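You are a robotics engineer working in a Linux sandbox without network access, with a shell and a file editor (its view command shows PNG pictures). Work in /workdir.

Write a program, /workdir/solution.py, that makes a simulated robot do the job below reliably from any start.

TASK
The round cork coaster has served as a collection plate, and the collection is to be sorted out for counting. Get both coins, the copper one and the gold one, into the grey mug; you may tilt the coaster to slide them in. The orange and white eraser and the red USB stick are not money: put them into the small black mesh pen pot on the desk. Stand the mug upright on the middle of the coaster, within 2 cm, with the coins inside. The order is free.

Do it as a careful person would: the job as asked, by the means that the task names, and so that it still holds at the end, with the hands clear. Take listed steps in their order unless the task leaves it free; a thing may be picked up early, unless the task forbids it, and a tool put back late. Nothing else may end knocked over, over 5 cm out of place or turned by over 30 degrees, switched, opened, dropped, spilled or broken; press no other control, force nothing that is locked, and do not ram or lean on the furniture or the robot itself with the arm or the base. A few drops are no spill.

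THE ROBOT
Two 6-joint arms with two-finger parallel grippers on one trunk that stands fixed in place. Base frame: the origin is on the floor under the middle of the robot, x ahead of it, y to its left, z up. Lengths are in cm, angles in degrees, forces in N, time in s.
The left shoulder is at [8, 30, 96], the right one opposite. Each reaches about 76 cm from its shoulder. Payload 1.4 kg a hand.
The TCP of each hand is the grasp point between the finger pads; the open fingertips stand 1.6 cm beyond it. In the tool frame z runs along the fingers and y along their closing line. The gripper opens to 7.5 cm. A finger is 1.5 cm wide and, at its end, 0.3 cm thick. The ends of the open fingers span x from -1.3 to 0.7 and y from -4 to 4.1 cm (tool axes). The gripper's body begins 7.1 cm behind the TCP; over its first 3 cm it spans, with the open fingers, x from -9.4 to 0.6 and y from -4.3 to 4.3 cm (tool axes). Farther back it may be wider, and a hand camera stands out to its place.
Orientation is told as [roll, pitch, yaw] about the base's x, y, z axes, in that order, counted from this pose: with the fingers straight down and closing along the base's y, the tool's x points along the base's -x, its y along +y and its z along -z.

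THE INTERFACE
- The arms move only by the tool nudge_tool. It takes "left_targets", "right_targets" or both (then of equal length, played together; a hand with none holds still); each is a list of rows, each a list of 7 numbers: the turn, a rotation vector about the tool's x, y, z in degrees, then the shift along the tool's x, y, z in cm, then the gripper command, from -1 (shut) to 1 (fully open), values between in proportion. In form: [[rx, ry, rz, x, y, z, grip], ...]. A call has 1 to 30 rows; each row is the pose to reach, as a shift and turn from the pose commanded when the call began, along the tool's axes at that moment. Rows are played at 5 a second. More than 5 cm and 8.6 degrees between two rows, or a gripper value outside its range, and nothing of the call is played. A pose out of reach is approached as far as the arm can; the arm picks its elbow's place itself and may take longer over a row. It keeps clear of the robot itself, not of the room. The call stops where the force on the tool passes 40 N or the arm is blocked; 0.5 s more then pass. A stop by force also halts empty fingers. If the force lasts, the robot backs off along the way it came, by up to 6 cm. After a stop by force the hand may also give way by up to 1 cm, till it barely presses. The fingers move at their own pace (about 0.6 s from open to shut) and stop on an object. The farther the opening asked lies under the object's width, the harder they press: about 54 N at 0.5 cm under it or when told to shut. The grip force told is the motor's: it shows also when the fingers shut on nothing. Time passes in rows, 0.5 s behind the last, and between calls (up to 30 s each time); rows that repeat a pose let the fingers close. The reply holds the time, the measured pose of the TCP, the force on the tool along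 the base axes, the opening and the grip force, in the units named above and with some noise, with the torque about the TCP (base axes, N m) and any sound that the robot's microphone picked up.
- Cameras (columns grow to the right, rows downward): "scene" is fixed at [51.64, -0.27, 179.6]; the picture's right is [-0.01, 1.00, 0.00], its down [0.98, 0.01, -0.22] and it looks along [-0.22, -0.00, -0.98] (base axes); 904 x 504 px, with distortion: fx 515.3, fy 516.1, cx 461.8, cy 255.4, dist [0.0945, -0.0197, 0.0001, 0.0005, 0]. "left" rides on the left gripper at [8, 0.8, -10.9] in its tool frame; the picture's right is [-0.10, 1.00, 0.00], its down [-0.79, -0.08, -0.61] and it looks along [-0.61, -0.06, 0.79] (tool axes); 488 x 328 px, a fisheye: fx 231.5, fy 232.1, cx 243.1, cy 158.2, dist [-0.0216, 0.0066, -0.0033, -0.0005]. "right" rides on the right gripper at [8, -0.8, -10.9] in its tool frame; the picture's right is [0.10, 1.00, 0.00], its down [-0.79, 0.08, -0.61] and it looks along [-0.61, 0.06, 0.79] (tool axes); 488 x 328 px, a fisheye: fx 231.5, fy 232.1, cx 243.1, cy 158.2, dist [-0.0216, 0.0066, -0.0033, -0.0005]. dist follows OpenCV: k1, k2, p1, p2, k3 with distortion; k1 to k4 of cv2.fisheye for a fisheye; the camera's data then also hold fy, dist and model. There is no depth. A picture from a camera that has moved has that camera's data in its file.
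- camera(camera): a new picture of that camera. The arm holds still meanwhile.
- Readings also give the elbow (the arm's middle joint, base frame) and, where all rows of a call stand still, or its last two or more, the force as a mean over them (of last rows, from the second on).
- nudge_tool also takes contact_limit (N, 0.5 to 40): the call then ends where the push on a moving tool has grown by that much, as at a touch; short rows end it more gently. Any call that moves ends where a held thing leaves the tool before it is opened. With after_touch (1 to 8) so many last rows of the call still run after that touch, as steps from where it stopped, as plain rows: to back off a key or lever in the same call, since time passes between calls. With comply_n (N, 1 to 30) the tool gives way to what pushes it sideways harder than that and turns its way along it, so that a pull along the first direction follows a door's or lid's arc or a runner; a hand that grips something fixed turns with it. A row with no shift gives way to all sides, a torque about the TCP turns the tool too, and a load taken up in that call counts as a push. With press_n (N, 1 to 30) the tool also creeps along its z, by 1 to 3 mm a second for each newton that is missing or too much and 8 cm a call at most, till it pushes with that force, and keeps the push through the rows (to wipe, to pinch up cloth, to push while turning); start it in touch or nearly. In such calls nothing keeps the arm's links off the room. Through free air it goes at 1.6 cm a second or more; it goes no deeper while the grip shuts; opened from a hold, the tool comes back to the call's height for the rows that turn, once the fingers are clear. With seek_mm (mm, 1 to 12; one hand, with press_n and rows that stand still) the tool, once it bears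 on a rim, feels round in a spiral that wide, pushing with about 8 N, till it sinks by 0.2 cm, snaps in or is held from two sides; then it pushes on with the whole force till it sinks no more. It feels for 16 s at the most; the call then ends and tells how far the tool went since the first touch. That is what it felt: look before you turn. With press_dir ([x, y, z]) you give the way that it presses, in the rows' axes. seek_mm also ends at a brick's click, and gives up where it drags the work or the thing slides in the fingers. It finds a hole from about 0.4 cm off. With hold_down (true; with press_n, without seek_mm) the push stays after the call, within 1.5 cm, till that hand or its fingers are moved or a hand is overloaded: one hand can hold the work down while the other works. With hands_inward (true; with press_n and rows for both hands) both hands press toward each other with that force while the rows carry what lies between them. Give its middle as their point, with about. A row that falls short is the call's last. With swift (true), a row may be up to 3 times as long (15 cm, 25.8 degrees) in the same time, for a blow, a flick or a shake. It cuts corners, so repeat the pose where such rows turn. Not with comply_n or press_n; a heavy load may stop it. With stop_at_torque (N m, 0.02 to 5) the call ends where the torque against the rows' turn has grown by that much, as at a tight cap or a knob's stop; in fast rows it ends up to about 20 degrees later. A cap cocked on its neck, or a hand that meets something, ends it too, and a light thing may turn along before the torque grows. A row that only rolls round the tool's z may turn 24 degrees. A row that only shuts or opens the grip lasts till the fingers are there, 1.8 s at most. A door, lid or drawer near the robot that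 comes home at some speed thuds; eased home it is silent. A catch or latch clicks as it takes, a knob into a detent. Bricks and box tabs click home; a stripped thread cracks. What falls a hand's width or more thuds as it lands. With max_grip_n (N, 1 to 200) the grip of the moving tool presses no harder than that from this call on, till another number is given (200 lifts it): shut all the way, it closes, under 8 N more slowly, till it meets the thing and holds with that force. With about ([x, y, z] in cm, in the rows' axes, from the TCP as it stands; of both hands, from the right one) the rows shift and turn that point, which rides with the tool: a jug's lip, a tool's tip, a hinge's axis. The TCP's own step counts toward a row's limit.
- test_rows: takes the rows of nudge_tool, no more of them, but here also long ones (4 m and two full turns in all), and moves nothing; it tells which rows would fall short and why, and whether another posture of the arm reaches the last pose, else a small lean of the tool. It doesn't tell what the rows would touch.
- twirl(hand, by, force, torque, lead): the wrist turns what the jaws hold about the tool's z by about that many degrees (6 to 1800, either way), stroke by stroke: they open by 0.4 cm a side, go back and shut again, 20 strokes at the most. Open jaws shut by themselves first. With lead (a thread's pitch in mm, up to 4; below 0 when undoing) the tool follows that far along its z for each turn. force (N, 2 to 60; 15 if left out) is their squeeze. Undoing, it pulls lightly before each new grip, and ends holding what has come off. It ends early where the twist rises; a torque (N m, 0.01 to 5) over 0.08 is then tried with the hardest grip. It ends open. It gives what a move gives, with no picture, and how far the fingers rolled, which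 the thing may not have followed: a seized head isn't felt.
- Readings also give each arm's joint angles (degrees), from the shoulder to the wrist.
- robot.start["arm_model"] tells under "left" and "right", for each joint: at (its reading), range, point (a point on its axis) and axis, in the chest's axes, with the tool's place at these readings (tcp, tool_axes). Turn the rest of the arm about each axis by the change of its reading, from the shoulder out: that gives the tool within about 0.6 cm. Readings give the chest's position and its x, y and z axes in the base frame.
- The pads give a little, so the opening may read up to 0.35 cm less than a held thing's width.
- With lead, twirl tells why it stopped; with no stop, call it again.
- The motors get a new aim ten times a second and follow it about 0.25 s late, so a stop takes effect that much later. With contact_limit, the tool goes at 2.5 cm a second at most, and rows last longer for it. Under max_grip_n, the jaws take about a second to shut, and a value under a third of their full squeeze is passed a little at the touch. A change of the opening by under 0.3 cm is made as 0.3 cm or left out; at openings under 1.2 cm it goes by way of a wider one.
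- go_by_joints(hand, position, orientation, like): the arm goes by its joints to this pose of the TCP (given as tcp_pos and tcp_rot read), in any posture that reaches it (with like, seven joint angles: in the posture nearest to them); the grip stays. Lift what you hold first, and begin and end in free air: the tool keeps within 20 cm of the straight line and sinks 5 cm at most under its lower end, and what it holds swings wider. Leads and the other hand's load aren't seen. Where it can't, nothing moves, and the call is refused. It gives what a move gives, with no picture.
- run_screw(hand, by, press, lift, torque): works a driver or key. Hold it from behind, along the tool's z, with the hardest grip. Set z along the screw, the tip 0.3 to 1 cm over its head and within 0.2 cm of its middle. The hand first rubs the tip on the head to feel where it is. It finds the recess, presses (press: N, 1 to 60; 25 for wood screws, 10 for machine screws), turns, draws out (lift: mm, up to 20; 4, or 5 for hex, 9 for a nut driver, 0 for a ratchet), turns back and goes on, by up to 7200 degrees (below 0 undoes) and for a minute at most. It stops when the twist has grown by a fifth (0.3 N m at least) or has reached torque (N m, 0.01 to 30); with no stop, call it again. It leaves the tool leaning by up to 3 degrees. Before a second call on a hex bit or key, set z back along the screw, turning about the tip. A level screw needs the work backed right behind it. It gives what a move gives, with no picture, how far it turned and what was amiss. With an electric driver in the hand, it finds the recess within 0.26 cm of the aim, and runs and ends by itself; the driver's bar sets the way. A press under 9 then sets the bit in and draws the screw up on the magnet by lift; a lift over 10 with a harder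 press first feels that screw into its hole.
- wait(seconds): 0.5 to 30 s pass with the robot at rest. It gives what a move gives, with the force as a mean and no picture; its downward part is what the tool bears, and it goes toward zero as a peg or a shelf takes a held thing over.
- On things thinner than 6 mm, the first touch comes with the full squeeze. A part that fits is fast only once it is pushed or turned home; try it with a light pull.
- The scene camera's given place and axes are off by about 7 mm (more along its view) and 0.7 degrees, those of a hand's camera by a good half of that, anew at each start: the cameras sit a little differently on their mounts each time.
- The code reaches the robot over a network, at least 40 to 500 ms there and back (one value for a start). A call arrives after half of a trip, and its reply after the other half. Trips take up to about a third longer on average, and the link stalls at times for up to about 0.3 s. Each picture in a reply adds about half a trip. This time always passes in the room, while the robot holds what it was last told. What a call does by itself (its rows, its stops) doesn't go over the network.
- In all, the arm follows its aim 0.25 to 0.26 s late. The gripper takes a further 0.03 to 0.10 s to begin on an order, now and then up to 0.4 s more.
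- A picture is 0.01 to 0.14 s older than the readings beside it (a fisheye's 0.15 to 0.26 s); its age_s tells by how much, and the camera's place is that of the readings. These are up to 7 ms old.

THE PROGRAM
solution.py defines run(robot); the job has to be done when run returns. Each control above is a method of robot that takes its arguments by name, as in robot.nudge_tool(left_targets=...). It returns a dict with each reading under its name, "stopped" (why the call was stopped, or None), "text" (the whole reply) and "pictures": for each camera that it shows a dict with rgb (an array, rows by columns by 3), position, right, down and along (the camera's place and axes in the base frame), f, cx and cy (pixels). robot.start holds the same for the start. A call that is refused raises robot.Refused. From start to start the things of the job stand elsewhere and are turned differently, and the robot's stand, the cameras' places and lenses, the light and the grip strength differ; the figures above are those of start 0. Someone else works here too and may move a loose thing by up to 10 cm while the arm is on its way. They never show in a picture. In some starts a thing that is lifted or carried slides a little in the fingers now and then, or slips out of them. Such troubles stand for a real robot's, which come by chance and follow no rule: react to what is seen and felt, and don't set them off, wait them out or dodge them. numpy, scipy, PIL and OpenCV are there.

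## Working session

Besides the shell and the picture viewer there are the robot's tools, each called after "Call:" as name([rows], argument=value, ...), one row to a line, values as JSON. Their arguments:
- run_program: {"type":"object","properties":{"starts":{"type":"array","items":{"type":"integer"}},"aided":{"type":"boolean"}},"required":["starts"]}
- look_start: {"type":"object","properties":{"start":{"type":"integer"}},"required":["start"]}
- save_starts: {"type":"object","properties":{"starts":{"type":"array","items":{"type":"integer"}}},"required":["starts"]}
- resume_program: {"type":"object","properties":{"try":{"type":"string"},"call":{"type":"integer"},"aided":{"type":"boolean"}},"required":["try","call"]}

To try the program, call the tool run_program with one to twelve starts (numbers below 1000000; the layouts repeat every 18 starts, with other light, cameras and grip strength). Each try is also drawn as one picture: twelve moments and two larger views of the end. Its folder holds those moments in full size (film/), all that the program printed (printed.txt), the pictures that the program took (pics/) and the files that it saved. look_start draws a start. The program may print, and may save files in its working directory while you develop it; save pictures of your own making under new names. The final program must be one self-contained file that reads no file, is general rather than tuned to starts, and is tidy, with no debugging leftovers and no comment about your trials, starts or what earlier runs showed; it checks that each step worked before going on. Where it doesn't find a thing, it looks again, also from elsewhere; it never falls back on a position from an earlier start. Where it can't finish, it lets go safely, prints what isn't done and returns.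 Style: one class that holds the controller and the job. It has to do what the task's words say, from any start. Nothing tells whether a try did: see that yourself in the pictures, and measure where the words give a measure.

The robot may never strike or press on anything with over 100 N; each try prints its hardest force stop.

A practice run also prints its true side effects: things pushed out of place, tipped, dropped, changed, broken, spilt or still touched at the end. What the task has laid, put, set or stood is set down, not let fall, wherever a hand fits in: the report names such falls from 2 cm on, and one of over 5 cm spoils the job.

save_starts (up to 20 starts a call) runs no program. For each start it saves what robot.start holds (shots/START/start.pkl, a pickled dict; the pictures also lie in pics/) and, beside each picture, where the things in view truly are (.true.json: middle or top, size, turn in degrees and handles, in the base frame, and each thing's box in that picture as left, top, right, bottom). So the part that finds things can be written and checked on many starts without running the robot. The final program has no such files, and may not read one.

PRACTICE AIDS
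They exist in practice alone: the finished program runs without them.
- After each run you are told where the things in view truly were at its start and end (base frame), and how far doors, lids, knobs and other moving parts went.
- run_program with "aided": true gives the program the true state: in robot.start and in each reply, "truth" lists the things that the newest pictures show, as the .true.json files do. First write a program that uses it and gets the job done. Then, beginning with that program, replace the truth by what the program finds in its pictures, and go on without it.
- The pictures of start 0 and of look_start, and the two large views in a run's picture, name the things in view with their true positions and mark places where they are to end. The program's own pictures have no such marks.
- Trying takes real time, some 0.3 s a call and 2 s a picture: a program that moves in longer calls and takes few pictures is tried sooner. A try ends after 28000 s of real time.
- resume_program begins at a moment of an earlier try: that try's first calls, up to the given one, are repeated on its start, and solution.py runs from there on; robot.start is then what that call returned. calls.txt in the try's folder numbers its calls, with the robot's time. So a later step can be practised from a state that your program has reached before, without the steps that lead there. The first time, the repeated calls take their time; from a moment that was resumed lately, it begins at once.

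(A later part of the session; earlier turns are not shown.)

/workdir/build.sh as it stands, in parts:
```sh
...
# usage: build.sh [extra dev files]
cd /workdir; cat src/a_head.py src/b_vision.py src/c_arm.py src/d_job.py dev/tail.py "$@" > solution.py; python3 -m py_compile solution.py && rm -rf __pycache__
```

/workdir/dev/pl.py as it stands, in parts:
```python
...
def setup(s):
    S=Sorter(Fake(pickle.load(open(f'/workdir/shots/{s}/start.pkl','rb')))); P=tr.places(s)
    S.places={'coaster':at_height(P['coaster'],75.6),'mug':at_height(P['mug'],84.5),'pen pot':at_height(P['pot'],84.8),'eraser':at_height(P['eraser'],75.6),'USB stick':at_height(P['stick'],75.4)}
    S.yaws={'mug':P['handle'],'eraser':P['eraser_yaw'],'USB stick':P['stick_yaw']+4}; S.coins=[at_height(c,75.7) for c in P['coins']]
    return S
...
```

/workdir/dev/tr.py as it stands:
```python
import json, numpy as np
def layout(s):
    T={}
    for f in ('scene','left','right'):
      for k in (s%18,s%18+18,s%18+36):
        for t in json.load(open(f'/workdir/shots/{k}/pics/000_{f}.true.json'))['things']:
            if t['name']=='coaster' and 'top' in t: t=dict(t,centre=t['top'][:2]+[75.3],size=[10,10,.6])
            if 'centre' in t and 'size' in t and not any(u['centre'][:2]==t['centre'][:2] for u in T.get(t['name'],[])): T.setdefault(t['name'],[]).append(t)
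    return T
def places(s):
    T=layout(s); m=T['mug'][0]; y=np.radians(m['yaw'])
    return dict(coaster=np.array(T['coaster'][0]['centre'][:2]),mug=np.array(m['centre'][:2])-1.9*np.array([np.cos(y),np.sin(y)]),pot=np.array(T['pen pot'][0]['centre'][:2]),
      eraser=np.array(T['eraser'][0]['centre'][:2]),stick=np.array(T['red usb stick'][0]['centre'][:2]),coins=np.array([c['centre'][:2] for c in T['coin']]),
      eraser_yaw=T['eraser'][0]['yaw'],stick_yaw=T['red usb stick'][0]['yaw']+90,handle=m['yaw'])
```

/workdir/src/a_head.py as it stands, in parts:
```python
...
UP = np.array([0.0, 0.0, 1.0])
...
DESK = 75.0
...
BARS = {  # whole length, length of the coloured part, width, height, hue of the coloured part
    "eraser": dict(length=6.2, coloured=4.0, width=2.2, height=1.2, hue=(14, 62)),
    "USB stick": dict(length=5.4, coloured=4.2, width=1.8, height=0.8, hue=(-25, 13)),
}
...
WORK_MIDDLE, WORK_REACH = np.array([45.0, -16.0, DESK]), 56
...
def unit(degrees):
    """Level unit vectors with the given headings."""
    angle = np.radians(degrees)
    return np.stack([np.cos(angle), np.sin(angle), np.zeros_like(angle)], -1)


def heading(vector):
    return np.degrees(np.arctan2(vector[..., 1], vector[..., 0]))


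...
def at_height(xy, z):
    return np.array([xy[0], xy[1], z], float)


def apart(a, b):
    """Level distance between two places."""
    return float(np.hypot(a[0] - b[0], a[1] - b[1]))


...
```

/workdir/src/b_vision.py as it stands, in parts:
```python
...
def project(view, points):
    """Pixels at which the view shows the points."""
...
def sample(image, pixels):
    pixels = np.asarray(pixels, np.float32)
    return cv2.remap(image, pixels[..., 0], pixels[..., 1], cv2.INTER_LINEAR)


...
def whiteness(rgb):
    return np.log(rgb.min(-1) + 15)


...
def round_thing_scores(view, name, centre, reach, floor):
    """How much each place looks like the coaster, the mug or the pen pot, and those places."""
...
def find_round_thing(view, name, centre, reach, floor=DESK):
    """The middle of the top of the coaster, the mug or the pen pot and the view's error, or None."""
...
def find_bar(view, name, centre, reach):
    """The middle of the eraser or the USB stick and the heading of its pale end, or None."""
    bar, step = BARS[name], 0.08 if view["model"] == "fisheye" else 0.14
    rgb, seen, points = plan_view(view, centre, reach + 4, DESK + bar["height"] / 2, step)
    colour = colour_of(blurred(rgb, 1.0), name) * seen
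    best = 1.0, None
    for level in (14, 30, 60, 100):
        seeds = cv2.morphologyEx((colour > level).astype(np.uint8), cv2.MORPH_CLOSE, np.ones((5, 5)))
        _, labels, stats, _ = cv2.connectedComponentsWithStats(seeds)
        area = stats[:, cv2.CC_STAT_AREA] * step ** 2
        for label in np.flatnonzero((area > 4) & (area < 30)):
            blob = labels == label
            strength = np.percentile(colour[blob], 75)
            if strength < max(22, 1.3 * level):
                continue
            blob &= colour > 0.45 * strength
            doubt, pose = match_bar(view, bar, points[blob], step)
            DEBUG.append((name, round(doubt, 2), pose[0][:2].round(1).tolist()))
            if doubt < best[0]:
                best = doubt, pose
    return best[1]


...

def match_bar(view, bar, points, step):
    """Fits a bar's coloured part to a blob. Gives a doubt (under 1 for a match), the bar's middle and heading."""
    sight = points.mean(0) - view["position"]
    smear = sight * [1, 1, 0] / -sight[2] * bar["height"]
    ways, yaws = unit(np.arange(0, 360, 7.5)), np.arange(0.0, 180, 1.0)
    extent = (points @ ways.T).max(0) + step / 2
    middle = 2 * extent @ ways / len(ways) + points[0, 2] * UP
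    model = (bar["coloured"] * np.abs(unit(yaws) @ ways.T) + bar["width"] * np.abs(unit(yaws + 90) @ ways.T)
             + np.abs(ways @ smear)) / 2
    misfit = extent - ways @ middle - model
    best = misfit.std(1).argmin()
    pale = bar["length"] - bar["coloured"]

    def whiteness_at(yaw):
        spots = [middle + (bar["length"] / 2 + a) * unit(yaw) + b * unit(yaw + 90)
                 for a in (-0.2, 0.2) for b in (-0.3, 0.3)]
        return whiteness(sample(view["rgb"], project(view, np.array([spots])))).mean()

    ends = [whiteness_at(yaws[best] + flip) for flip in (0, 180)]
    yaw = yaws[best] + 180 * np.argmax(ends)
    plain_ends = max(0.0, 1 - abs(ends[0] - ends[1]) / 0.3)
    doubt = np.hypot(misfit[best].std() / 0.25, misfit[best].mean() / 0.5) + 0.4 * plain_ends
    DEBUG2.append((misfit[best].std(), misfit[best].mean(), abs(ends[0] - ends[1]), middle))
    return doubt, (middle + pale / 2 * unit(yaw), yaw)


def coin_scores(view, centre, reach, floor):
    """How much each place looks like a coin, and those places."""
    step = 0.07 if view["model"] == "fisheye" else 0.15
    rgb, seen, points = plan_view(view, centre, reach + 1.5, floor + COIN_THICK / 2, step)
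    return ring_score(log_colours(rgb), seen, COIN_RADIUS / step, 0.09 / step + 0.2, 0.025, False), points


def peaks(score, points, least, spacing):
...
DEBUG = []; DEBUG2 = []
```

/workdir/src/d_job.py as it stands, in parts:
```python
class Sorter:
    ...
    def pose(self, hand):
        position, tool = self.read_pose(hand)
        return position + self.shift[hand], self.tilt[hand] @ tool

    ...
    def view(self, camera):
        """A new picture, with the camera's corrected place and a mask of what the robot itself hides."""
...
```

View /workdir/runs/010_start0/film.png

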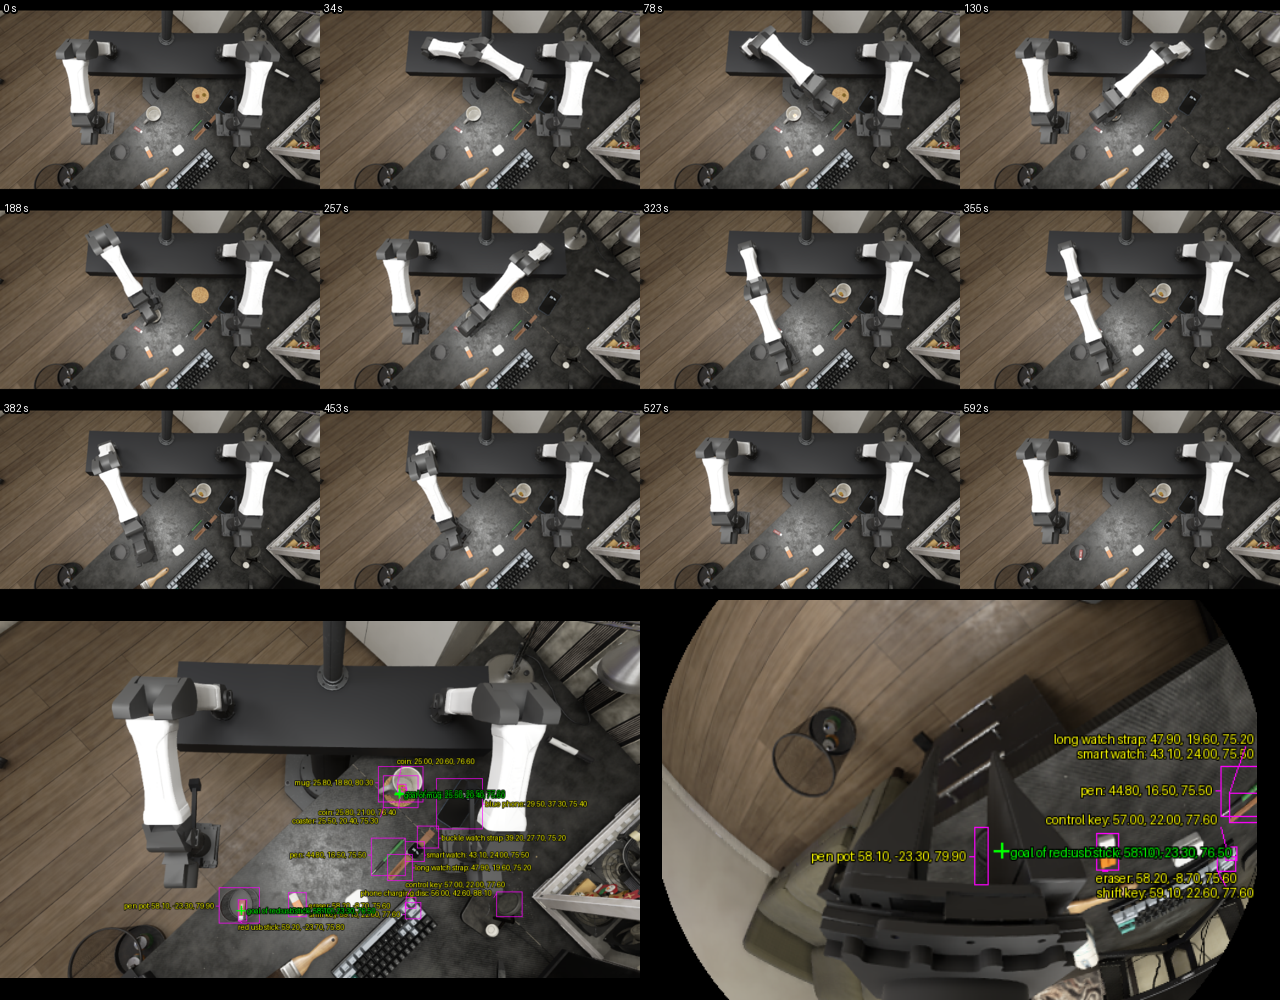

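```bash
cd /workdir && cat > lg <<'E'
#!/usr/bin/env python3
"""lg RUN [from to] [-m] : compact log; -m shows moves"""
import sys,re,glob
a=[x for x in sys.argv[1:] if x!='-m']; moves='-m' in sys.argv
d=glob.glob(f'/workdir/runs/{a[0]}*')[0] if not a[0].endswith('.txt') else None
lo,hi=(int(a[1]),int(a[2])) if len(a)>2 else (0,9999)
for l in open(d+'/log.txt' if d else a[0]):
    m=re.match(r'\[ *(\d+) +(\d+)\]( *)(.*)',l)
    if not m: print(l.rstrip()); continue
    n=int(m[1]); t=m[4].rstrip()
    if not lo<=n<=hi: continue
    if t.startswith(('park','put_back','press_down')) or (not moves and (t.startswith(('travel','workable','level ','home_in','lower','release')) or (t.startswith('. ') and 'STOP' not in t and 'HEARD' not in t))): continue
    t=t.replace('position=','').replace('tool=','').replace('hand=','').replace(' None => True',':').replace(' None => False',': NO').replace("the force on the tool changed by as much as was asked",'touch')
    print(n,t[:170])
E
chmod +x lg; ./lg 010 77 300 | cut -c1-150
```

```text
77 spot <left> coaster 6 => True [25.5,20.7,75.6]  [(coaster, 0.94), (share, 0.77, [-0.0, -0.4, 0.0])]
77 spot_coins <left> [25.8,22.6,75.7] 1.90 => ([25.6,22.8,75.7])  [(peak, 0.54, [25.6, 22.8])]
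77 straddle left {[25.6,22.8,77.2] left cost=0.02 y-50/l-0/r0} f slack=(0.25,0.45)
81 spot_coins <left> [25.6,22.8,75.7] 1.90 => ([25.5,22.8,75.7])  [(peak, 0.52, [25.5, 22.8])]
81 grasp left coin (1.80,2.70) 200 <(72, 3)> pressing=True
84 drop_into left mug 0.70
88 spot <left> mug: [38.2,-6.3,84.4] -45.00 [(mug, 0.8), (share, 0.67, [0.5, -0.6, -0.5])]
97 place_mug
97 survey mug coaster
99 best_hand f carry the mug to the coaster => right
99 levelled [0.2,-0.2,-0.5] [-3.0,0.3,0.0] [('[-0.7,-0.2,0.0]', '0.61'), ('[-0.7,-0.3,0.0]', '0.65')]
103 spot <right> mug: [38.2,-6.0,84.4] 320.00 [(mug, 0.9), (share, 0.97, [-0.5, 0.3, 0.0])]
108 grasp right mug (0.10,1.50) 200 <(72, 3)>
111 carry right [22.4,18.8,86.7] y112/l23/r-0
115 spot <right> coaster: NO  [(coaster, 0.55), (share, 0.3, [-0.1, -0.2, -0.1])]
116 !!! the right hand doesn't see the coaster
116 carry right [35.2,-7.7,86.0] y112/l23/r-0
119 set_down right 1.50
122 place_mug
122 survey mug coaster
125 best_hand f carry the mug to the coaster => right
125 levelled [0.2,-0.2,-0.5] [-3.5,0.6,0.0] [('[-0.7,-0.2,0.0]', '0.61'), ('[-0.7,-0.3,0.0]', '0.65')]
129 spot <right> mug: [39.1,-6.0,84.4] 320.00 [(mug, 0.88), (share, 0.93, [0.1, 0.4, -0.0])]
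132 grasp right mug (0.10,1.50) 200 <(72, 3)>
135 carry right [22.0,19.2,86.3] y106/l22/r0
139 spot <right> coaster: NO  [(coaster, 0.56), (share, 0.31, [-0.1, -0.2, -0.1])]
140 !!! the right hand doesn't see the coaster
140 carry right [35.5,-5.8,85.5] y81/l22/r0
143 set_down right 1.50
146 place_mug
146 survey mug coaster
148 best_hand f carry the mug to the coaster => left
148 levelled [0.1,0.3,-0.5] [1.2,-1.1,0.0] [('[-0.1,-0.3,-0.1]', '0.59'), ('[-0.1,-0.3,-0.1]', '0.75'), ('[-0.1,-0.3,-0.1]', '0.75')]
152 spot <left> mug: [39.8,-6.3,84.4] -46.00 [(mug, 0.91), (share, 0.87, [0.4, 1.1, 0.1])]
157 . l 3r {'contact_limit': 8} -> [42.4,-4.1,84.8] [-1.0,-17.3,-46.9] w=2.98 F=[-5.9,5.9,-2.0] STOP stopped in row 2 (left hand): touch; the commande
159 . l 1r {'contact_limit': 8} -> [42.3,-3.9,84.0] [-1.2,-16.0,-46.8] w=2.98 F=[-4.2,3.6,0.5] STOP stopped in row 1 (left hand): touch; the commanded
159 grasp left mug (0.10,1.50) 200 <(72, 3)>
162 carry left [28.8,21.9,86.6] y-72/l15/r0
167 spot <left> coaster: [25.5,20.9,75.6]  [(coaster, 0.85), (share, 0.47, [0.1, 0.0, 0.3])]
169 set_down left 2.40
172 place_mug
172 survey mug coaster
175 stow eraser
175 survey pen pot
176 best_hand f take the eraser to the pen pot => right
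176 levelled [0.2,-0.2,-0.5] [-3.4,1.0,0.0] [('[-0.7,-0.2,0.0]', '0.61'), ('[-0.7,-0.3,0.0]', '0.65')]
176 take_bar right eraser
181 spot <right> eraser: [58.8,-8.9,75.6] 212.00 [(eraser, np.float64(0.87), [58.8, -8.9]), (eraser, np.float64(0.87), [58.8, -8.9]), (eraser, np.floa
187 spot <right> eraser: NO  [(eraser, np.float64(1.32), [58.8, -8.8]), (eraser, np.float64(1.34), [58.8, -8.8]), (eraser, np.float64(2.28), [69.8, -2
188 !!! the right hand doesn't see the eraser
188 stow eraser
188 survey pen pot
191 best_hand f take the eraser to the pen pot => right
191 levelled [0.2,-0.2,-0.5] [-3.4,1.0,0.0] [('[-0.7,-0.2,0.0]', '0.61'), ('[-0.7,-0.3,0.0]', '0.65')]
191 take_bar right eraser
196 spot <right> eraser: [58.8,-9.0,75.6] 212.00 [(eraser, np.float64(0.88), [58.8, -9.0]), (eraser, np.float64(0.88), [58.8, -9.0]), (eraser, np.floa
202 spot <right> eraser: NO  [(eraser, np.float64(1.34), [58.8, -8.8]), (eraser, np.float64(1.34), [58.8, -8.8]), (eraser, np.float64(2.35), [70.0, -2
203 !!! the right hand doesn't see the eraser
203 stow eraser
203 survey pen pot
205 best_hand f take the eraser to the pen pot => right
205 levelled [0.2,-0.2,-0.5] [-3.4,1.0,0.0] [('[-0.7,-0.2,0.0]', '0.61'), ('[-0.7,-0.3,0.0]', '0.65')]
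205 take_bar right eraser
210 spot <right> eraser: NO  [(eraser, np.float64(1.46), [60.7, -7.8]), (eraser, np.float64(1.46), [60.7, -7.8]), (eraser, np.float64(1.46), [60.7, -7
211 !!! the right hand doesn't see the eraser
211 stow eraser
211 survey pen pot
214 best_hand f take the eraser to the pen pot => right
214 levelled [0.2,-0.2,-0.5] [-3.4,1.0,0.0] [('[-0.7,-0.2,0.0]', '0.61'), ('[-0.7,-0.3,0.0]', '0.65')]
214 take_bar right eraser
218 spot <right> eraser: [58.8,-8.8,75.6] 208.00 [(eraser, np.float64(0.86), [58.8, -8.8]), (eraser, np.float64(0.86), [58.8, -8.8]), (eraser, np.floa
224 spot <right> eraser: NO  [(eraser, np.float64(1.21), [58.8, -8.8]), (eraser, np.float64(1.24), [58.8, -8.8]), (eraser, np.float64(2.12), [69.4, -1
225 !!! the right hand doesn't see the eraser
225 stow eraser
225 survey pen pot
227 best_hand f take the eraser to the pen pot => right
227 levelled [0.2,-0.2,-0.5] [-3.4,1.0,0.0] [('[-0.7,-0.2,0.0]', '0.61'), ('[-0.7,-0.3,0.0]', '0.65')]
227 take_bar right eraser
232 spot <right> eraser: NO  [(eraser, np.float64(1.98), [59.7, -7.1]), (eraser, np.float64(1.98), [59.7, -7.1]), (eraser, np.float64(1.98), [59.7, -7
233 !!! the right hand doesn't see the eraser
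233 stow eraser
233 survey pen pot
237 best_hand f take the eraser to the pen pot => right
237 levelled [0.2,-0.2,-0.5] [-3.4,1.0,0.0] [('[-0.7,-0.2,0.0]', '0.61'), ('[-0.7,-0.3,0.0]', '0.65')]
237 take_bar right eraser
241 spot <right> eraser: NO  [(eraser, np.float64(1.9), [59.5, -7.4]), (eraser, np.float64(1.9), [59.5, -7.4]), (eraser, np.float64(1.9), [59.5, -7.4]
242 !!! the right hand doesn't see the eraser
242 stow eraser
242 survey pen pot
246 best_hand f take the eraser to the pen pot => right
246 levelled [0.2,-0.2,-0.5] [-3.4,1.0,0.0] [('[-0.7,-0.2,0.0]', '0.61'), ('[-0.7,-0.3,0.0]', '0.65')]
246 take_bar right eraser
250 spot <right> eraser: [58.8,-8.8,75.6] 208.00 [(eraser, np.float64(0.87), [58.8, -8.8]), (eraser, np.float64(0.86), [58.8, -8.8]), (eraser, np.floa
256 spot <right> eraser: NO  [(eraser, np.float64(1.22), [58.8, -8.8]), (eraser, np.float64(2.11), [69.4, -1.9]), (eraser, np.float64(1.22), [58.8, -8
257 !!! the right hand doesn't see the eraser
257 stow USB stick
257 survey pen pot
260 best_hand f take the USB stick to the pen pot => right
260 levelled [0.2,-0.2,-0.5] [-3.4,1.0,0.0] [('[-0.7,-0.2,0.0]', '0.61'), ('[-0.7,-0.3,0.0]', '0.65')]
260 take_bar right USB stick
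264 spot <right> USB stick: [46.4,-15.4,75.4] 59.00 [(USB stick, np.float64(0.37), [46.4, -15.4]), (USB stick, np.float64(0.44), [46.4, -15.4])]
270 spot <right> USB stick: [46.5,-15.4,75.4] 57.00 [(USB stick, np.float64(0.47), [46.5, -15.4]), (USB stick, np.float64(0.5), [46.4, -15.4])]
270 straddle right {[46.3,-15.6,76.7] width=1.80 right cost=0.01 y57/l12/r0} f slack=(0.90,0.70)
277 spot <right> USB stick 4 => True [46.5,-15.0,75.4] 57.00 [(USB stick, np.float64(0.43), [46.5, -15.0]), (USB stick, np.float64(0.56), [46.5, -15.0
277 grasp right USB stick (1.20,2.60) 25 <(12, 3)>
280 drop_into right pen pot 0.90 look=f
284 spot <right> pen pot: [58.4,-23.9,84.8]  [(pen pot, 0.51), (share, 0.52, [0.2, 0.7, -0.4])]
284 check_load <right>
284 => None  [(USB stick, np.float64(0.73), [47.0, -15.4]), (USB stick, np.float64(0.69), [46.9, -15.4])]
286 . r 5r {'contact_limit': 8} -> [58.4,-23.7,88.7] [0.9,-23.7,51.5] w=1.72 F=[0.8,-0.2,0.3] STOP stopped in row 2 (right hand): touch; the commanded
287 !!! the hand met the rim of the pen pot
289 set_down right 1.50
293 stow USB stick
293 survey pen pot
295 best_hand f take the USB stick to the pen pot => right
295 levelled [0.2,-0.2,-0.4] [-3.2,1.7,0.1] [('[-0.7,-0.2,0.0]', '0.61'), ('[-0.7,-0.3,0.0]', '0.65')]
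295 take_bar right USB stick
299 spot <right> USB stick: [46.6,-15.6,75.4] 57.00 [(USB stick, np.float64(0.41), [46.6, -15.6]), (USB stick, np.float64(0.52), [46.6, -15.6])]
```

```bash
cd /workdir && ./lg 010 284 288 -m; ./lg 010 153 172 -m | grep '\. ' | cut -c1-150; cat > pics <<'E'
E
rm -f pics 2>/dev/null; cat > sheet <<'E'
#!/usr/bin/env python3
"""sheet RUN n n n ... : hand/scene pictures of those calls -> dev/v.png"""
import sys,glob,cv2,numpy as np
ims=[];d=None
for a in sys.argv[1:]:
    if a.startswith('0') : d=glob.glob(f'/workdir/runs/{a}*')[0]; continue
    f=glob.glob(f'{d}/pics/{int(a):03d}_*.png')[0]; im=cv2.imread(f)
    if 'scene' in f: im=im[150:478,208:696].copy()
    cv2.putText(im,d.split('start')[-1]+':'+a,(5,15),0,.5,(0,255,255)); ims.append(im)
n=min(3,len(ims))
while len(ims)%n: ims.append(ims[0]*0)
cv2.imwrite('/workdir/dev/v.png',np.vstack([np.hstack(ims[i:i+n]) for i in range(0,len(ims),n)]))
E
chmod +x sheet; ./sheet 010 181 187 210 115 167 284
```

```text
284 spot <right> pen pot: [58.4,-23.9,84.8]  [(pen pot, 0.51), (share, 0.52, [0.2, 0.7, -0.4])]
284 check_load <right>
284 => None  [(USB stick, np.float64(0.73), [47.0, -15.4]), (USB stick, np.float64(0.69), [46.9, -15.4])]
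284 workable {[58.4,-24.0,84.0] right cost=-0.97 y52/l20/r0} reach into the pen pot =>
285 . r 1r  -> [58.3,-23.7,88.5] [1.1,-23.6,51.5] w=1.72 F=[-16.1,-1.2,-3.2]
285 lower right [58.4,-24.0,84.0] y52/l20/r0
286 . r 5r {'contact_limit': 8} -> [58.4,-23.7,88.7] [0.9,-23.7,51.5] w=1.72 F=[0.8,-0.2,0.3] STOP stopped in row 2 (right hand): touch; the commanded pose now l
287 !!! the hand met the rim of the pen pot
287 travel right [47.0,-15.4,78.2] y57/l13/r-1
288 . r 14r  -> [47.3,-14.6,79.3] [-0.2,-16.7,57.0] w=1.72 F=[0.2,-0.6,2.4]
153 . l 2r  -> [42.0,-3.8,86.4] [-1.5,-15.2,-46.7] w=2.98 F=[10.2,-9.1,0.0]
154 . l 1r  -> [41.9,-3.6,86.6] [-1.0,-15.2,-46.8] w=2.98 F=[-2.4,2.1,-2.8]
155 . l 1r  -> [42.0,-3.7,87.1] [-1.1,-16.0,-46.9] w=2.98 F=[-1.1,0.7,-2.7]
156 . l 4r {'contact_limit': 8} -> [42.7,-4.3,85.7] [-0.9,-18.5,-46.8] w=2.98 F=[3.5,-4.0,2.0]
157 . l 3r {'contact_limit': 8} -> [42.4,-4.1,84.8] [-1.0,-17.3,-46.9] w=2.98 F=[-5.9,5.9,-2.0] STOP stopped in row 2 (left hand): touch; the commande
158 . l 2r {'contact_limit': 8} -> [42.4,-4.1,84.5] [-1.1,-16.4,-46.8] w=2.98 F=[-1.3,1.4,0.1]
159 . l 1r {'contact_limit': 8} -> [42.3,-3.9,84.0] [-1.2,-16.0,-46.8] w=2.98 F=[-4.2,3.6,0.5] STOP stopped in row 1 (left hand): touch; the commanded
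160 . l 2r {'max_grip_n': 200} -> [42.3,-3.9,84.0] [-1.0,-15.9,-46.8] w=0.6 F=[-3.2,2.8,0.8]
161 . l 3r  -> [41.8,-3.4,85.3] [-1.1,-13.8,-46.7] w=0.6 F=[-4.9,4.4,-4.4]
162 . l 2r  -> [42.1,-3.7,85.9] [-1.0,-14.8,-46.7] w=0.6 F=[-0.7,-0.1,-4.3]
163 . l 24r  -> [29.4,21.0,86.1] [0.7,-17.6,-72.1] w=0.54 F=[3.4,-3.3,-3.6]
164 . l 2r  -> [28.3,21.7,86.7] [-1.0,-16.3,-72.1] w=0.54 F=[-2.6,-0.1,-4.8]
165 . l 1r  -> [28.7,21.6,87.0] [-0.4,-16.7,-72.1] w=0.54 F=[-2.3,0.2,-3.8]
168 . l 1r  -> [29.4,21.8,86.7] [0.7,-17.2,-72.1] w=0.54 F=[1.0,-1.1,-0.9]
169 . l 1r  -> [28.7,22.0,85.9] [-0.4,-16.1,-72.0] w=0.54 F=[-3.7,0.3,-1.8]
170 . l 14r {'press_n': 3} -> [28.9,22.0,84.5] [-0.3,-16.2,-72.0] w=0.54 F=[-0.3,0.7,2.7]
171 . l 2r  -> [28.9,22.0,84.5] [-0.3,-16.2,-72.1] w=3.04 F=[0.6,0.5,0.5]
172 . l 4r  -> [28.7,22.0,87.8] [-1.0,-16.0,-71.8] w=3.04 F=[0.2,-0.8,-2.0]bash: pics: Is a directory
Traceback (most recent call last):
  File "/workdir/./sheet", line 7, in <module>
    f=glob.glob(f'{d}/pics/{int(a):03d}_*.png')[0]; im=cv2.imread(f)
      ~~~~~~~~~~~~~~~~~~~~~~~~~~~~~~~~~~~~~~~~~^^^
IndexError: list index out of range
```

View /workdir/dev/v.png

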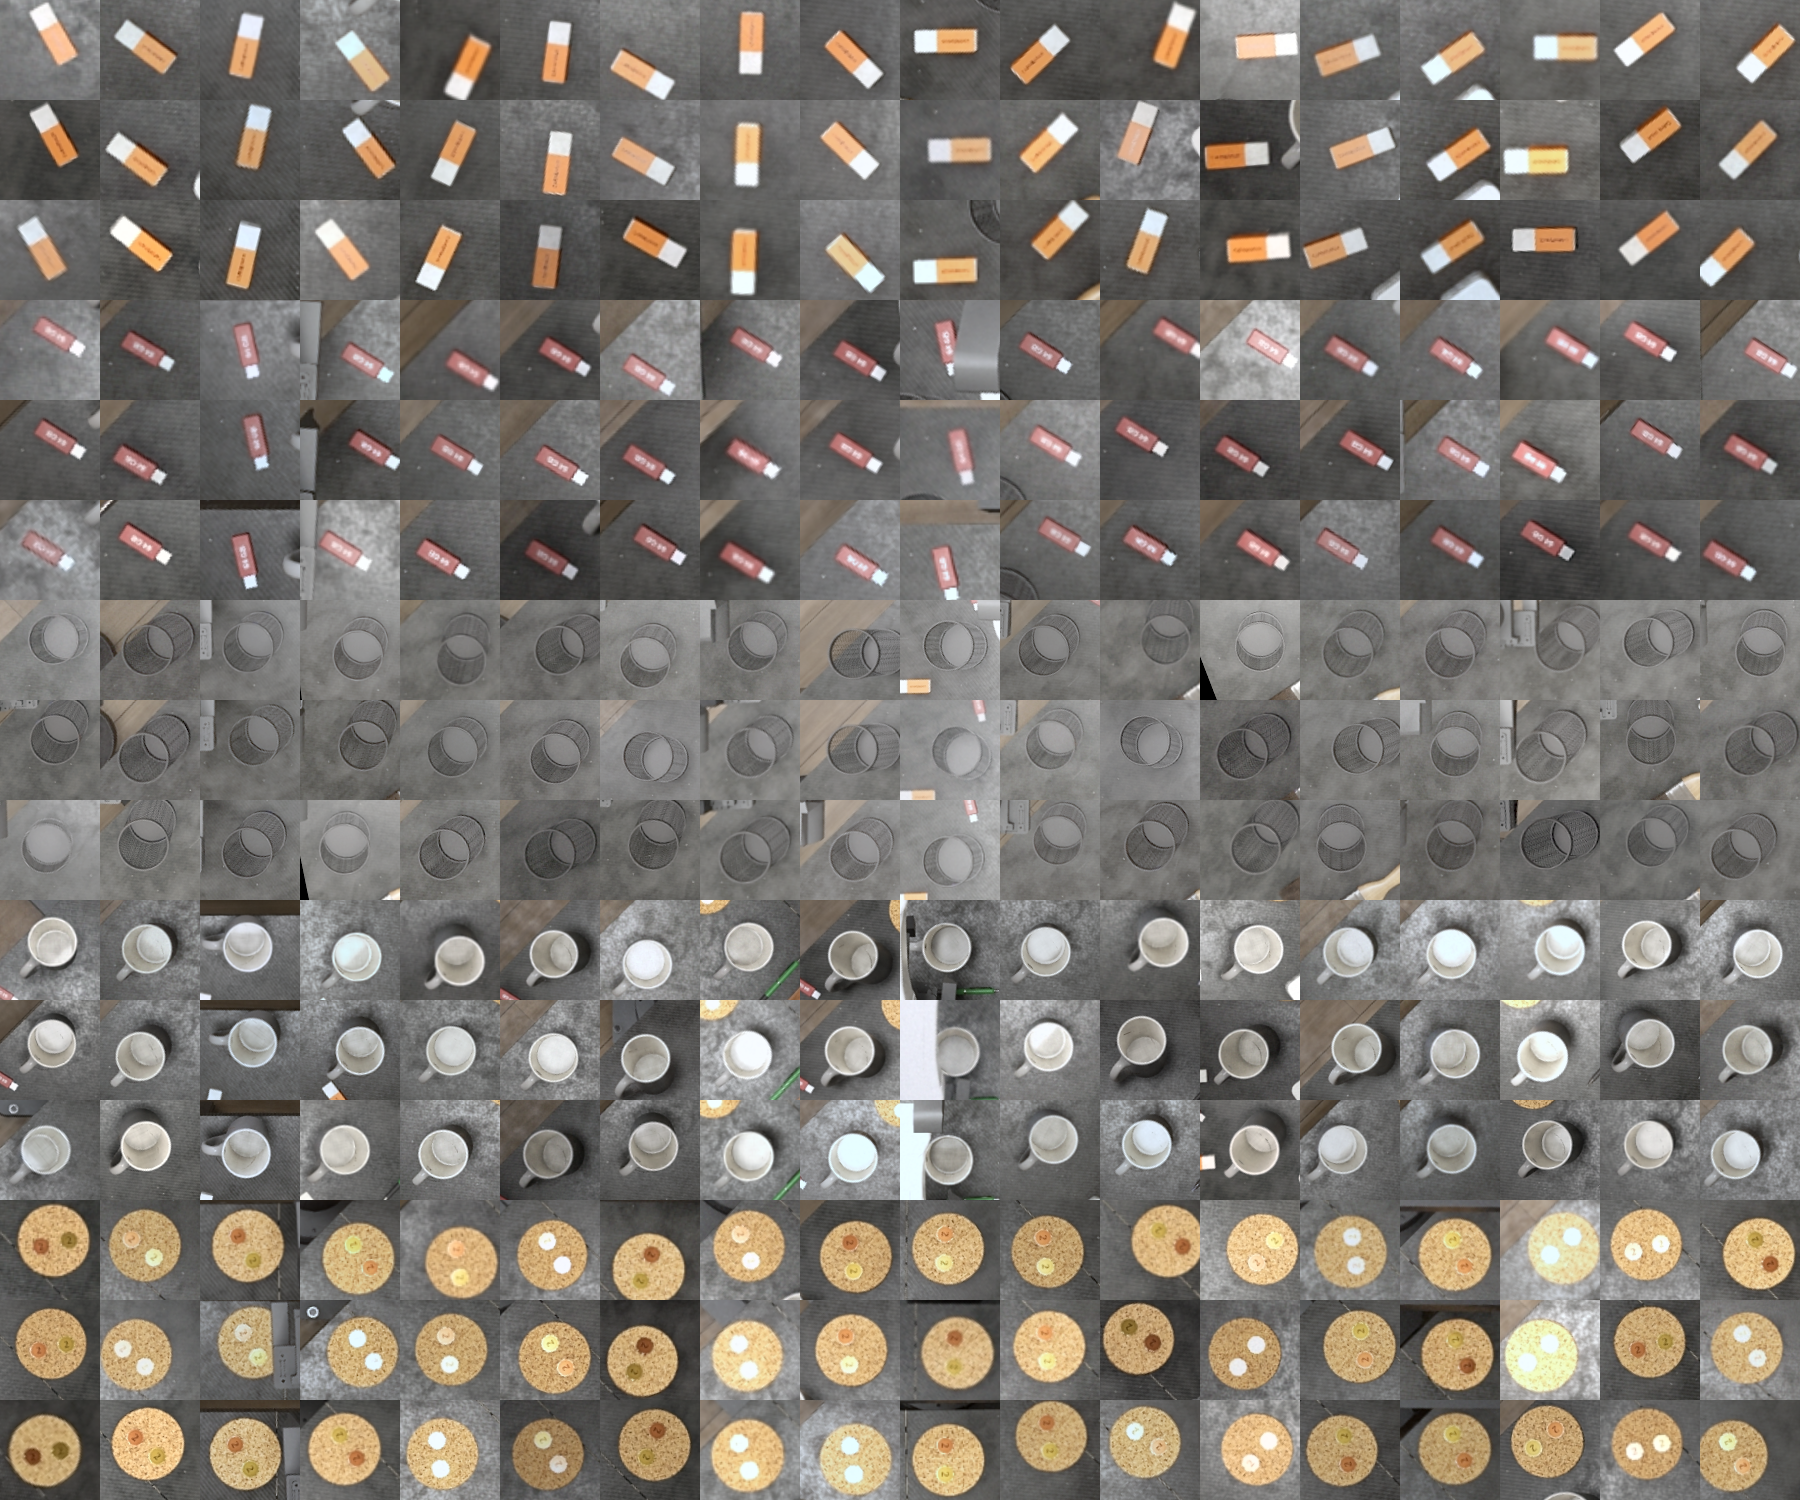

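```bash
cd /workdir && ls runs/010_start0/pics | grep png | tr '\n' ' ' | cut -c1-900; echo; ls runs/010_start0/pics | wc -l; sed -n '178,182p' runs/010_start0/calls.txt; ls runs/010_start0; du -sh runs/010_start0
```

```text
000_left.png 000_right.png 000_scene.png 001_scene.png 004_right.png 007_scene.png 009_right.png 011_scene.png 016_right.png 024_right.png 030_right.png 035_right.png 045_right.png 056_scene.png 061_right.png 069_right.png 079_scene.png 082_left.png 085_scene.png 087_left.png 089_left.png 094_left.png 099_left.png 108_left.png 121_scene.png 126_right.png 140_right.png 141_scene.png 152_scene.png 156_right.png 168_right.png 169_scene.png 178_scene.png 182_left.png 199_left.png 208_scene.png 209_scene.png 214_right.png 220_right.png 221_scene.png 224_scene.png 229_right.png 235_right.png 236_scene.png 238_scene.png 243_right.png 244_scene.png 247_scene.png 251_right.png 257_right.png 258_scene.png 260_scene.png 265_right.png 266_scene.png 270_scene.png 274_right.png 275_scene.png 279_scene.png 283_right.png 289_right.png 290_scene.png 293_scene.png 297_right.png 303_right.png 310_right.png

160
178 294.4 s nudge_tool
179 295.2 s nudge_tool
180 296.4 s wait
181 296.5 s camera
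182 298.7 s nudge_tool
calls.txt
film
film.png
log.txt
pics
printed.txt
rec.pkl
solution.py
40M	runs/010_start0
```

```bash
cd /workdir && cat > dev/rec.py <<'E'
import glob,pickle,cv2,numpy as np
def rundir(a): return sorted(glob.glob(f'/workdir/runs/{a}*'))[0]
def picmap(d):
    st,rec=pickle.load(open(d+'/rec.pkl','rb'))
    files=[f for f in sorted(glob.glob(d+'/pics/*.png'),key=lambda f:int(f.split('/')[-1].split('_')[0])) if not f.split('/')[-1].startswith('000_')]
    calls=[i+1 for i,r in enumerate(rec) if r[0]=='camera']
    files=files[len(files)-len(calls):]
    return st,rec,dict(zip(calls,files))
class Replay:
    Refused=ValueError
    def __init__(s,a):
        s.start,s.rec,s.files=picmap(rundir(a)); s.n=0
    def reply(s,n):
        k,kw,r=s.rec[n-1]
        if k=='camera':
            c=kw['camera']; r=dict(r,pictures={c:dict(r['pictures'][c],rgb=cv2.imread(s.files[n])[...,::-1].copy())})
        return r
    def __getattr__(s,k):
        def call(**kw):
            s.n+=1
            if s.n>len(s.rec) or s.rec[s.n-1][0]!=k: raise StopIteration(f'replay diverged at {s.n}')
            return s.reply(s.n)
        return call
E
cat > sheet <<'E'
#!/usr/bin/env python3
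"""sheet RUN n n n ... : hand/scene pictures of those calls -> dev/v.png"""
import sys; sys.path.insert(0,'/workdir/dev')
from rec import *
ims=[]
for a in sys.argv[1:]:
    if a.startswith('0') : d=rundir(a); F=picmap(d)[2]; continue
    f=F[int(a)]; im=cv2.imread(f)
    if 'scene' in f: im=im[176:504,208:696].copy()
    cv2.putText(im,d.split('start')[-1]+':'+a,(5,15),0,.5,(0,255,255)); ims.append(im)
n=min(3,len(ims))
while len(ims)%n: ims.append(ims[0]*0)
cv2.imwrite('/workdir/dev/v.png',np.vstack([np.hstack(ims[i:i+n]) for i in range(0,len(ims),n)]))
E
./sheet 010 181 187 210 115 167 284
```

```text
(no output)
```

View /workdir/dev/v.png

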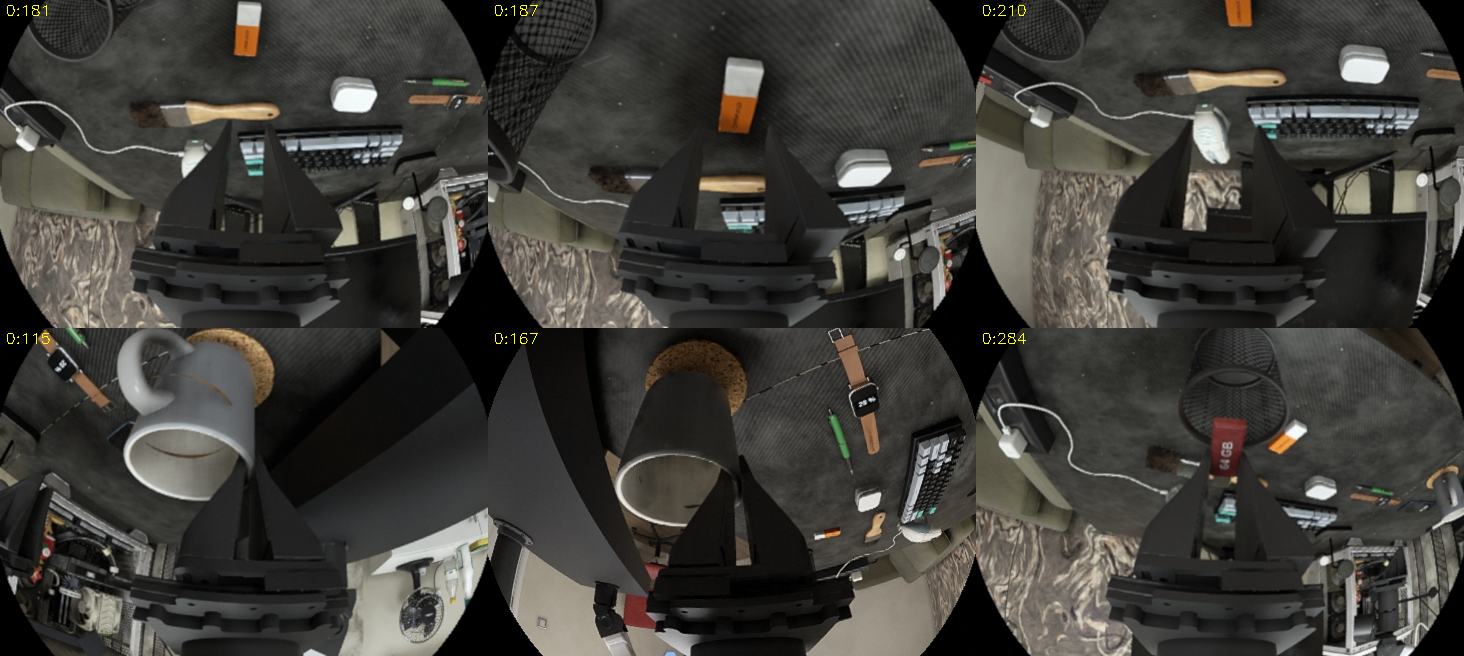

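```bash
cd /workdir && python3 - <<'E'
def sub(p,pairs):
    s=open(p).read()
    for a,b in pairs:
        assert s.count(a)==1,(s.count(a),a)
        s=s.replace(a,b)
    open(p,'w').write(s)
s=open('src/b_vision.py').read()
i,j=s.index('def match_bar'),s.index('def coin_scores')
s=s[:i]+'''def match_bar(view, bar, points, step):
    """Fits a bar's coloured part to a blob. Gives a doubt (under 1 for a match), the bar's middle and heading."""
    sight = points.mean(0) - view["position"]
    ways, yaws = unit(np.arange(0, 360, 7.5)), np.arange(0.0, 180, 1.0)
    extent = (points @ ways.T).max(0) + step / 2
    centre = 2 * extent @ ways / len(ways)
    fits = []
    for width, height, unlikely in ((bar["width"], bar["height"], 0), (bar["height"], bar["width"], 0.3)):
        smears = np.tile(sight * [1, 1, 0] / -sight[2] * height, (len(yaws), 1))
        if bar["sleeve"]:  # its colour runs down the sides, but not down the ends
            smears *= np.clip(np.abs((smears * unit(yaws + 90)).sum(1, keepdims=True)) / 0.7, 0, 1)
        model = (bar["coloured"] * np.abs(unit(yaws) @ ways.T) + width * np.abs(unit(yaws + 90) @ ways.T)
                 + np.abs(smears @ ways.T)) / 2
        misfit = extent - ways @ centre - model
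        best = misfit.std(1).argmin()
        doubt = np.hypot(misfit[best].std() / 0.25, misfit[best].mean() / 0.5) + unlikely
        top = at_height(centre, points[0, 2]) + smears[best] / 2 + sight / sight[2] * (height - bar["height"])
        fits.append((doubt, top, yaws[best]))
    doubt, top, yaw = min(fits, key=lambda fit: fit[0])

    def whiteness_at(way):
        spots = [top + (bar["length"] / 2 + a) * unit(way) + b * unit(way + 90) - 0.2 * UP
                 for a in (-0.2, 0.2) for b in (-0.3, 0.3)]
        return whiteness(sample(view["rgb"], project(view, np.array([spots])))).mean()

    ends = [whiteness_at(yaw + flip) for flip in (0, 180)]
    yaw += 180 * np.argmax(ends)
    doubt += 0.4 * max(0.0, 1 - abs(ends[0] - ends[1]) / 0.3)
    middle = at_height(top, DESK + bar["height"] / 2) + (bar["length"] - bar["coloured"]) / 2 * unit(yaw)
    return doubt, (middle, yaw)


'''+s[j:]
s=s.replace('DESK + bar["height"] / 2, step)','DESK + bar["height"], step)')
s=s.replace("DEBUG.append((name, round(doubt, 2), pose[0][:2].round(1).tolist()))","DEBUG.append((round(float(doubt), 2), pose[0][:2].round(1).tolist())); DEBUG.sort(key=lambda d: str(d[0]))")
open('src/b_vision.py','w').write(s)
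sub('src/a_head.py',[('height=1.2, hue=(14, 62))','height=1.2, hue=(14, 62), sleeve=True)'),('hue=(-25, 13))','hue=(-25, 13), sleeve=False)')])
E
cat > dev/vs.py <<'E'
# scene detector test on saved starts, with the arm masks
import sys; sys.path.insert(0,'/workdir/dev')
from pl import *
D={}
for s in range(54):
    S=setup(s); P=dict(S.places); Y=dict(S.yaws); v=S.view('scene'); off=find_round_thing(v,'coaster',P['coaster'],5)[0]-P['coaster']; o=[]
    for n in BARS:
        DEBUG.clear(); r=find_bar(v,n,WORK_MIDDLE,WORK_REACH)
        me=min([d[0] for d in DEBUG if apart(d[1],P[n])<=4.5],default=9); oth=min([d for d in DEBUG if apart(d[1],P[n])>4.5],default=(9,0))
        D.setdefault(n,[]).append((me,oth[0]))
        if me>.8 or oth[0]<1.15: print(s,n,me,oth)
    for n in ('coaster','mug','pen pot'):
        sc,pts=round_thing_scores(v,n,WORK_MIDDLE,WORK_REACH,DESK); d=np.linalg.norm((pts-P[n]-off)[...,:2],axis=-1)
        me,oth,near=sc[d<3].max(),sc[d>9].max(),sc[(d>3)&(d<13)].max()
        D.setdefault(n,[]).append((me,oth,near))
        if me<.55 or oth>.4 and n!='mug' or oth>.62: print(s,n,round(me,2),round(oth,2),pts[d>9][sc[d>9].argmax()].round())
for n in D: print(n,np.percentile(D[n],[0,5,50,95,100],axis=0).round(2).T.tolist())
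E
python3 dev/vs.py
```

```text
0 coaster 0.97 0.41 [ 69. -60.  76.]
1 coaster 0.95 0.41 [ 96. -46.  76.]
4 coaster 0.96 0.46 [ 95. -42.  76.]
4 mug 0.91 0.63 [ 66. -38.  84.]
8 eraser 0.39 (0.98, [43.6, 24.3])
8 coaster 0.96 0.43 [53. 18. 76.]
8 mug 0.87 0.76 [87. -3. 84.]
9 eraser 0.47 (0.59, [47.2, -24.4])
9 coaster 0.96 0.45 [ 11. -70.  76.]
10 pen pot 0.64 0.42 [17.  2. 85.]
11 coaster 0.96 0.45 [ 88. -44.  76.]
11 mug 0.89 0.71 [75.  4. 84.]
12 eraser 0.28 (1.08, [35.0, 33.0])
13 pen pot 0.63 0.42 [16.  3. 85.]
14 mug 0.83 0.69 [86. -5. 84.]
14 pen pot 0.58 0.42 [16. -2. 85.]
16 coaster 0.95 0.49 [ 64. -55.  76.]
19 eraser 0.44 (1.13, [62.9, -39.8])
19 coaster 0.94 0.41 [ 71. -47.  76.]
19 pen pot 0.57 0.4 [16.  6. 85.]
21 mug 0.93 0.67 [79. -6. 84.]
22 coaster 0.95 0.4 [ 82. -51.  76.]
22 pen pot 0.65 0.42 [17.  4. 85.]
23 coaster 0.96 0.42 [51. 23. 76.]
23 mug 0.86 0.64 [ 59. -40.  84.]
26 coaster 0.95 0.44 [ 94. -53.  76.]
26 mug 0.91 0.74 [86. -3. 84.]
27 eraser 0.4 (0.76, [47.9, -22.8])
27 USB stick 0.33 (0.89, [91.7, 8.0])
27 coaster 0.96 0.41 [88.  4. 76.]
27 mug 0.44 0.56 [69. 44. 84.]
28 pen pot 0.66 0.44 [16. -2. 85.]
30 coaster 0.94 0.44 [ 65. -49.  76.]
33 mug 0.83 0.71 [67. 35. 84.]
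34 coaster 0.96 0.4 [ 61. -52.  76.]
35 coaster 0.94 0.59 [ 69. -51.  76.]
35 pen pot 0.62 0.41 [38. -1. 85.]
36 eraser 0.46 (1.09, [38.6, 27.0])
37 mug 0.85 0.68 [83.  1. 84.]
39 USB stick 0.93 (9, 0)
39 pen pot 0.4 0.33 [56. 35. 85.]
40 eraser 0.42 (1.0, [48.9, 24.5])
40 mug 0.87 0.63 [60. 35. 84.]
42 coaster 0.96 0.48 [ 93. -50.  76.]
44 coaster 0.92 0.42 [ 61. -42.  76.]
45 eraser 0.45 (0.95, [49.4, -23.5])
45 mug 0.44 0.65 [ 61. -33.  84.]
47 coaster 0.95 0.43 [45. 25. 76.]
48 coaster 0.94 0.41 [48. 26. 76.]
49 pen pot 0.65 0.45 [16. -8. 85.]
51 coaster 0.95 0.41 [ 63. -54.  76.]
53 mug 0.89 0.67 [60. 37. 84.]
eraser [[0.27, 0.32, 0.42, 0.52, 0.57], [0.59, 0.97, 1.38, 4.0, 9.0]]
USB stick [[0.25, 0.25, 0.31, 0.42, 0.93], [0.89, 1.35, 9.0, 9.0, 9.0]]
coaster [[0.82, 0.93, 0.95, 0.97, 0.97], [0.3, 0.32, 0.39, 0.47, 0.59], [0.17, 0.18, 0.22, 0.3, 0.31]]
mug [[0.44, 0.73, 0.89, 0.93, 0.94], [0.43, 0.46, 0.58, 0.71, 0.76], [0.25, 0.27, 0.35, 0.42, 0.48]]
pen pot [[0.4, 0.58, 0.63, 0.68, 0.7], [0.22, 0.24, 0.31, 0.42, 0.45], [0.13, 0.14, 0.18, 0.23, 0.24]]
```

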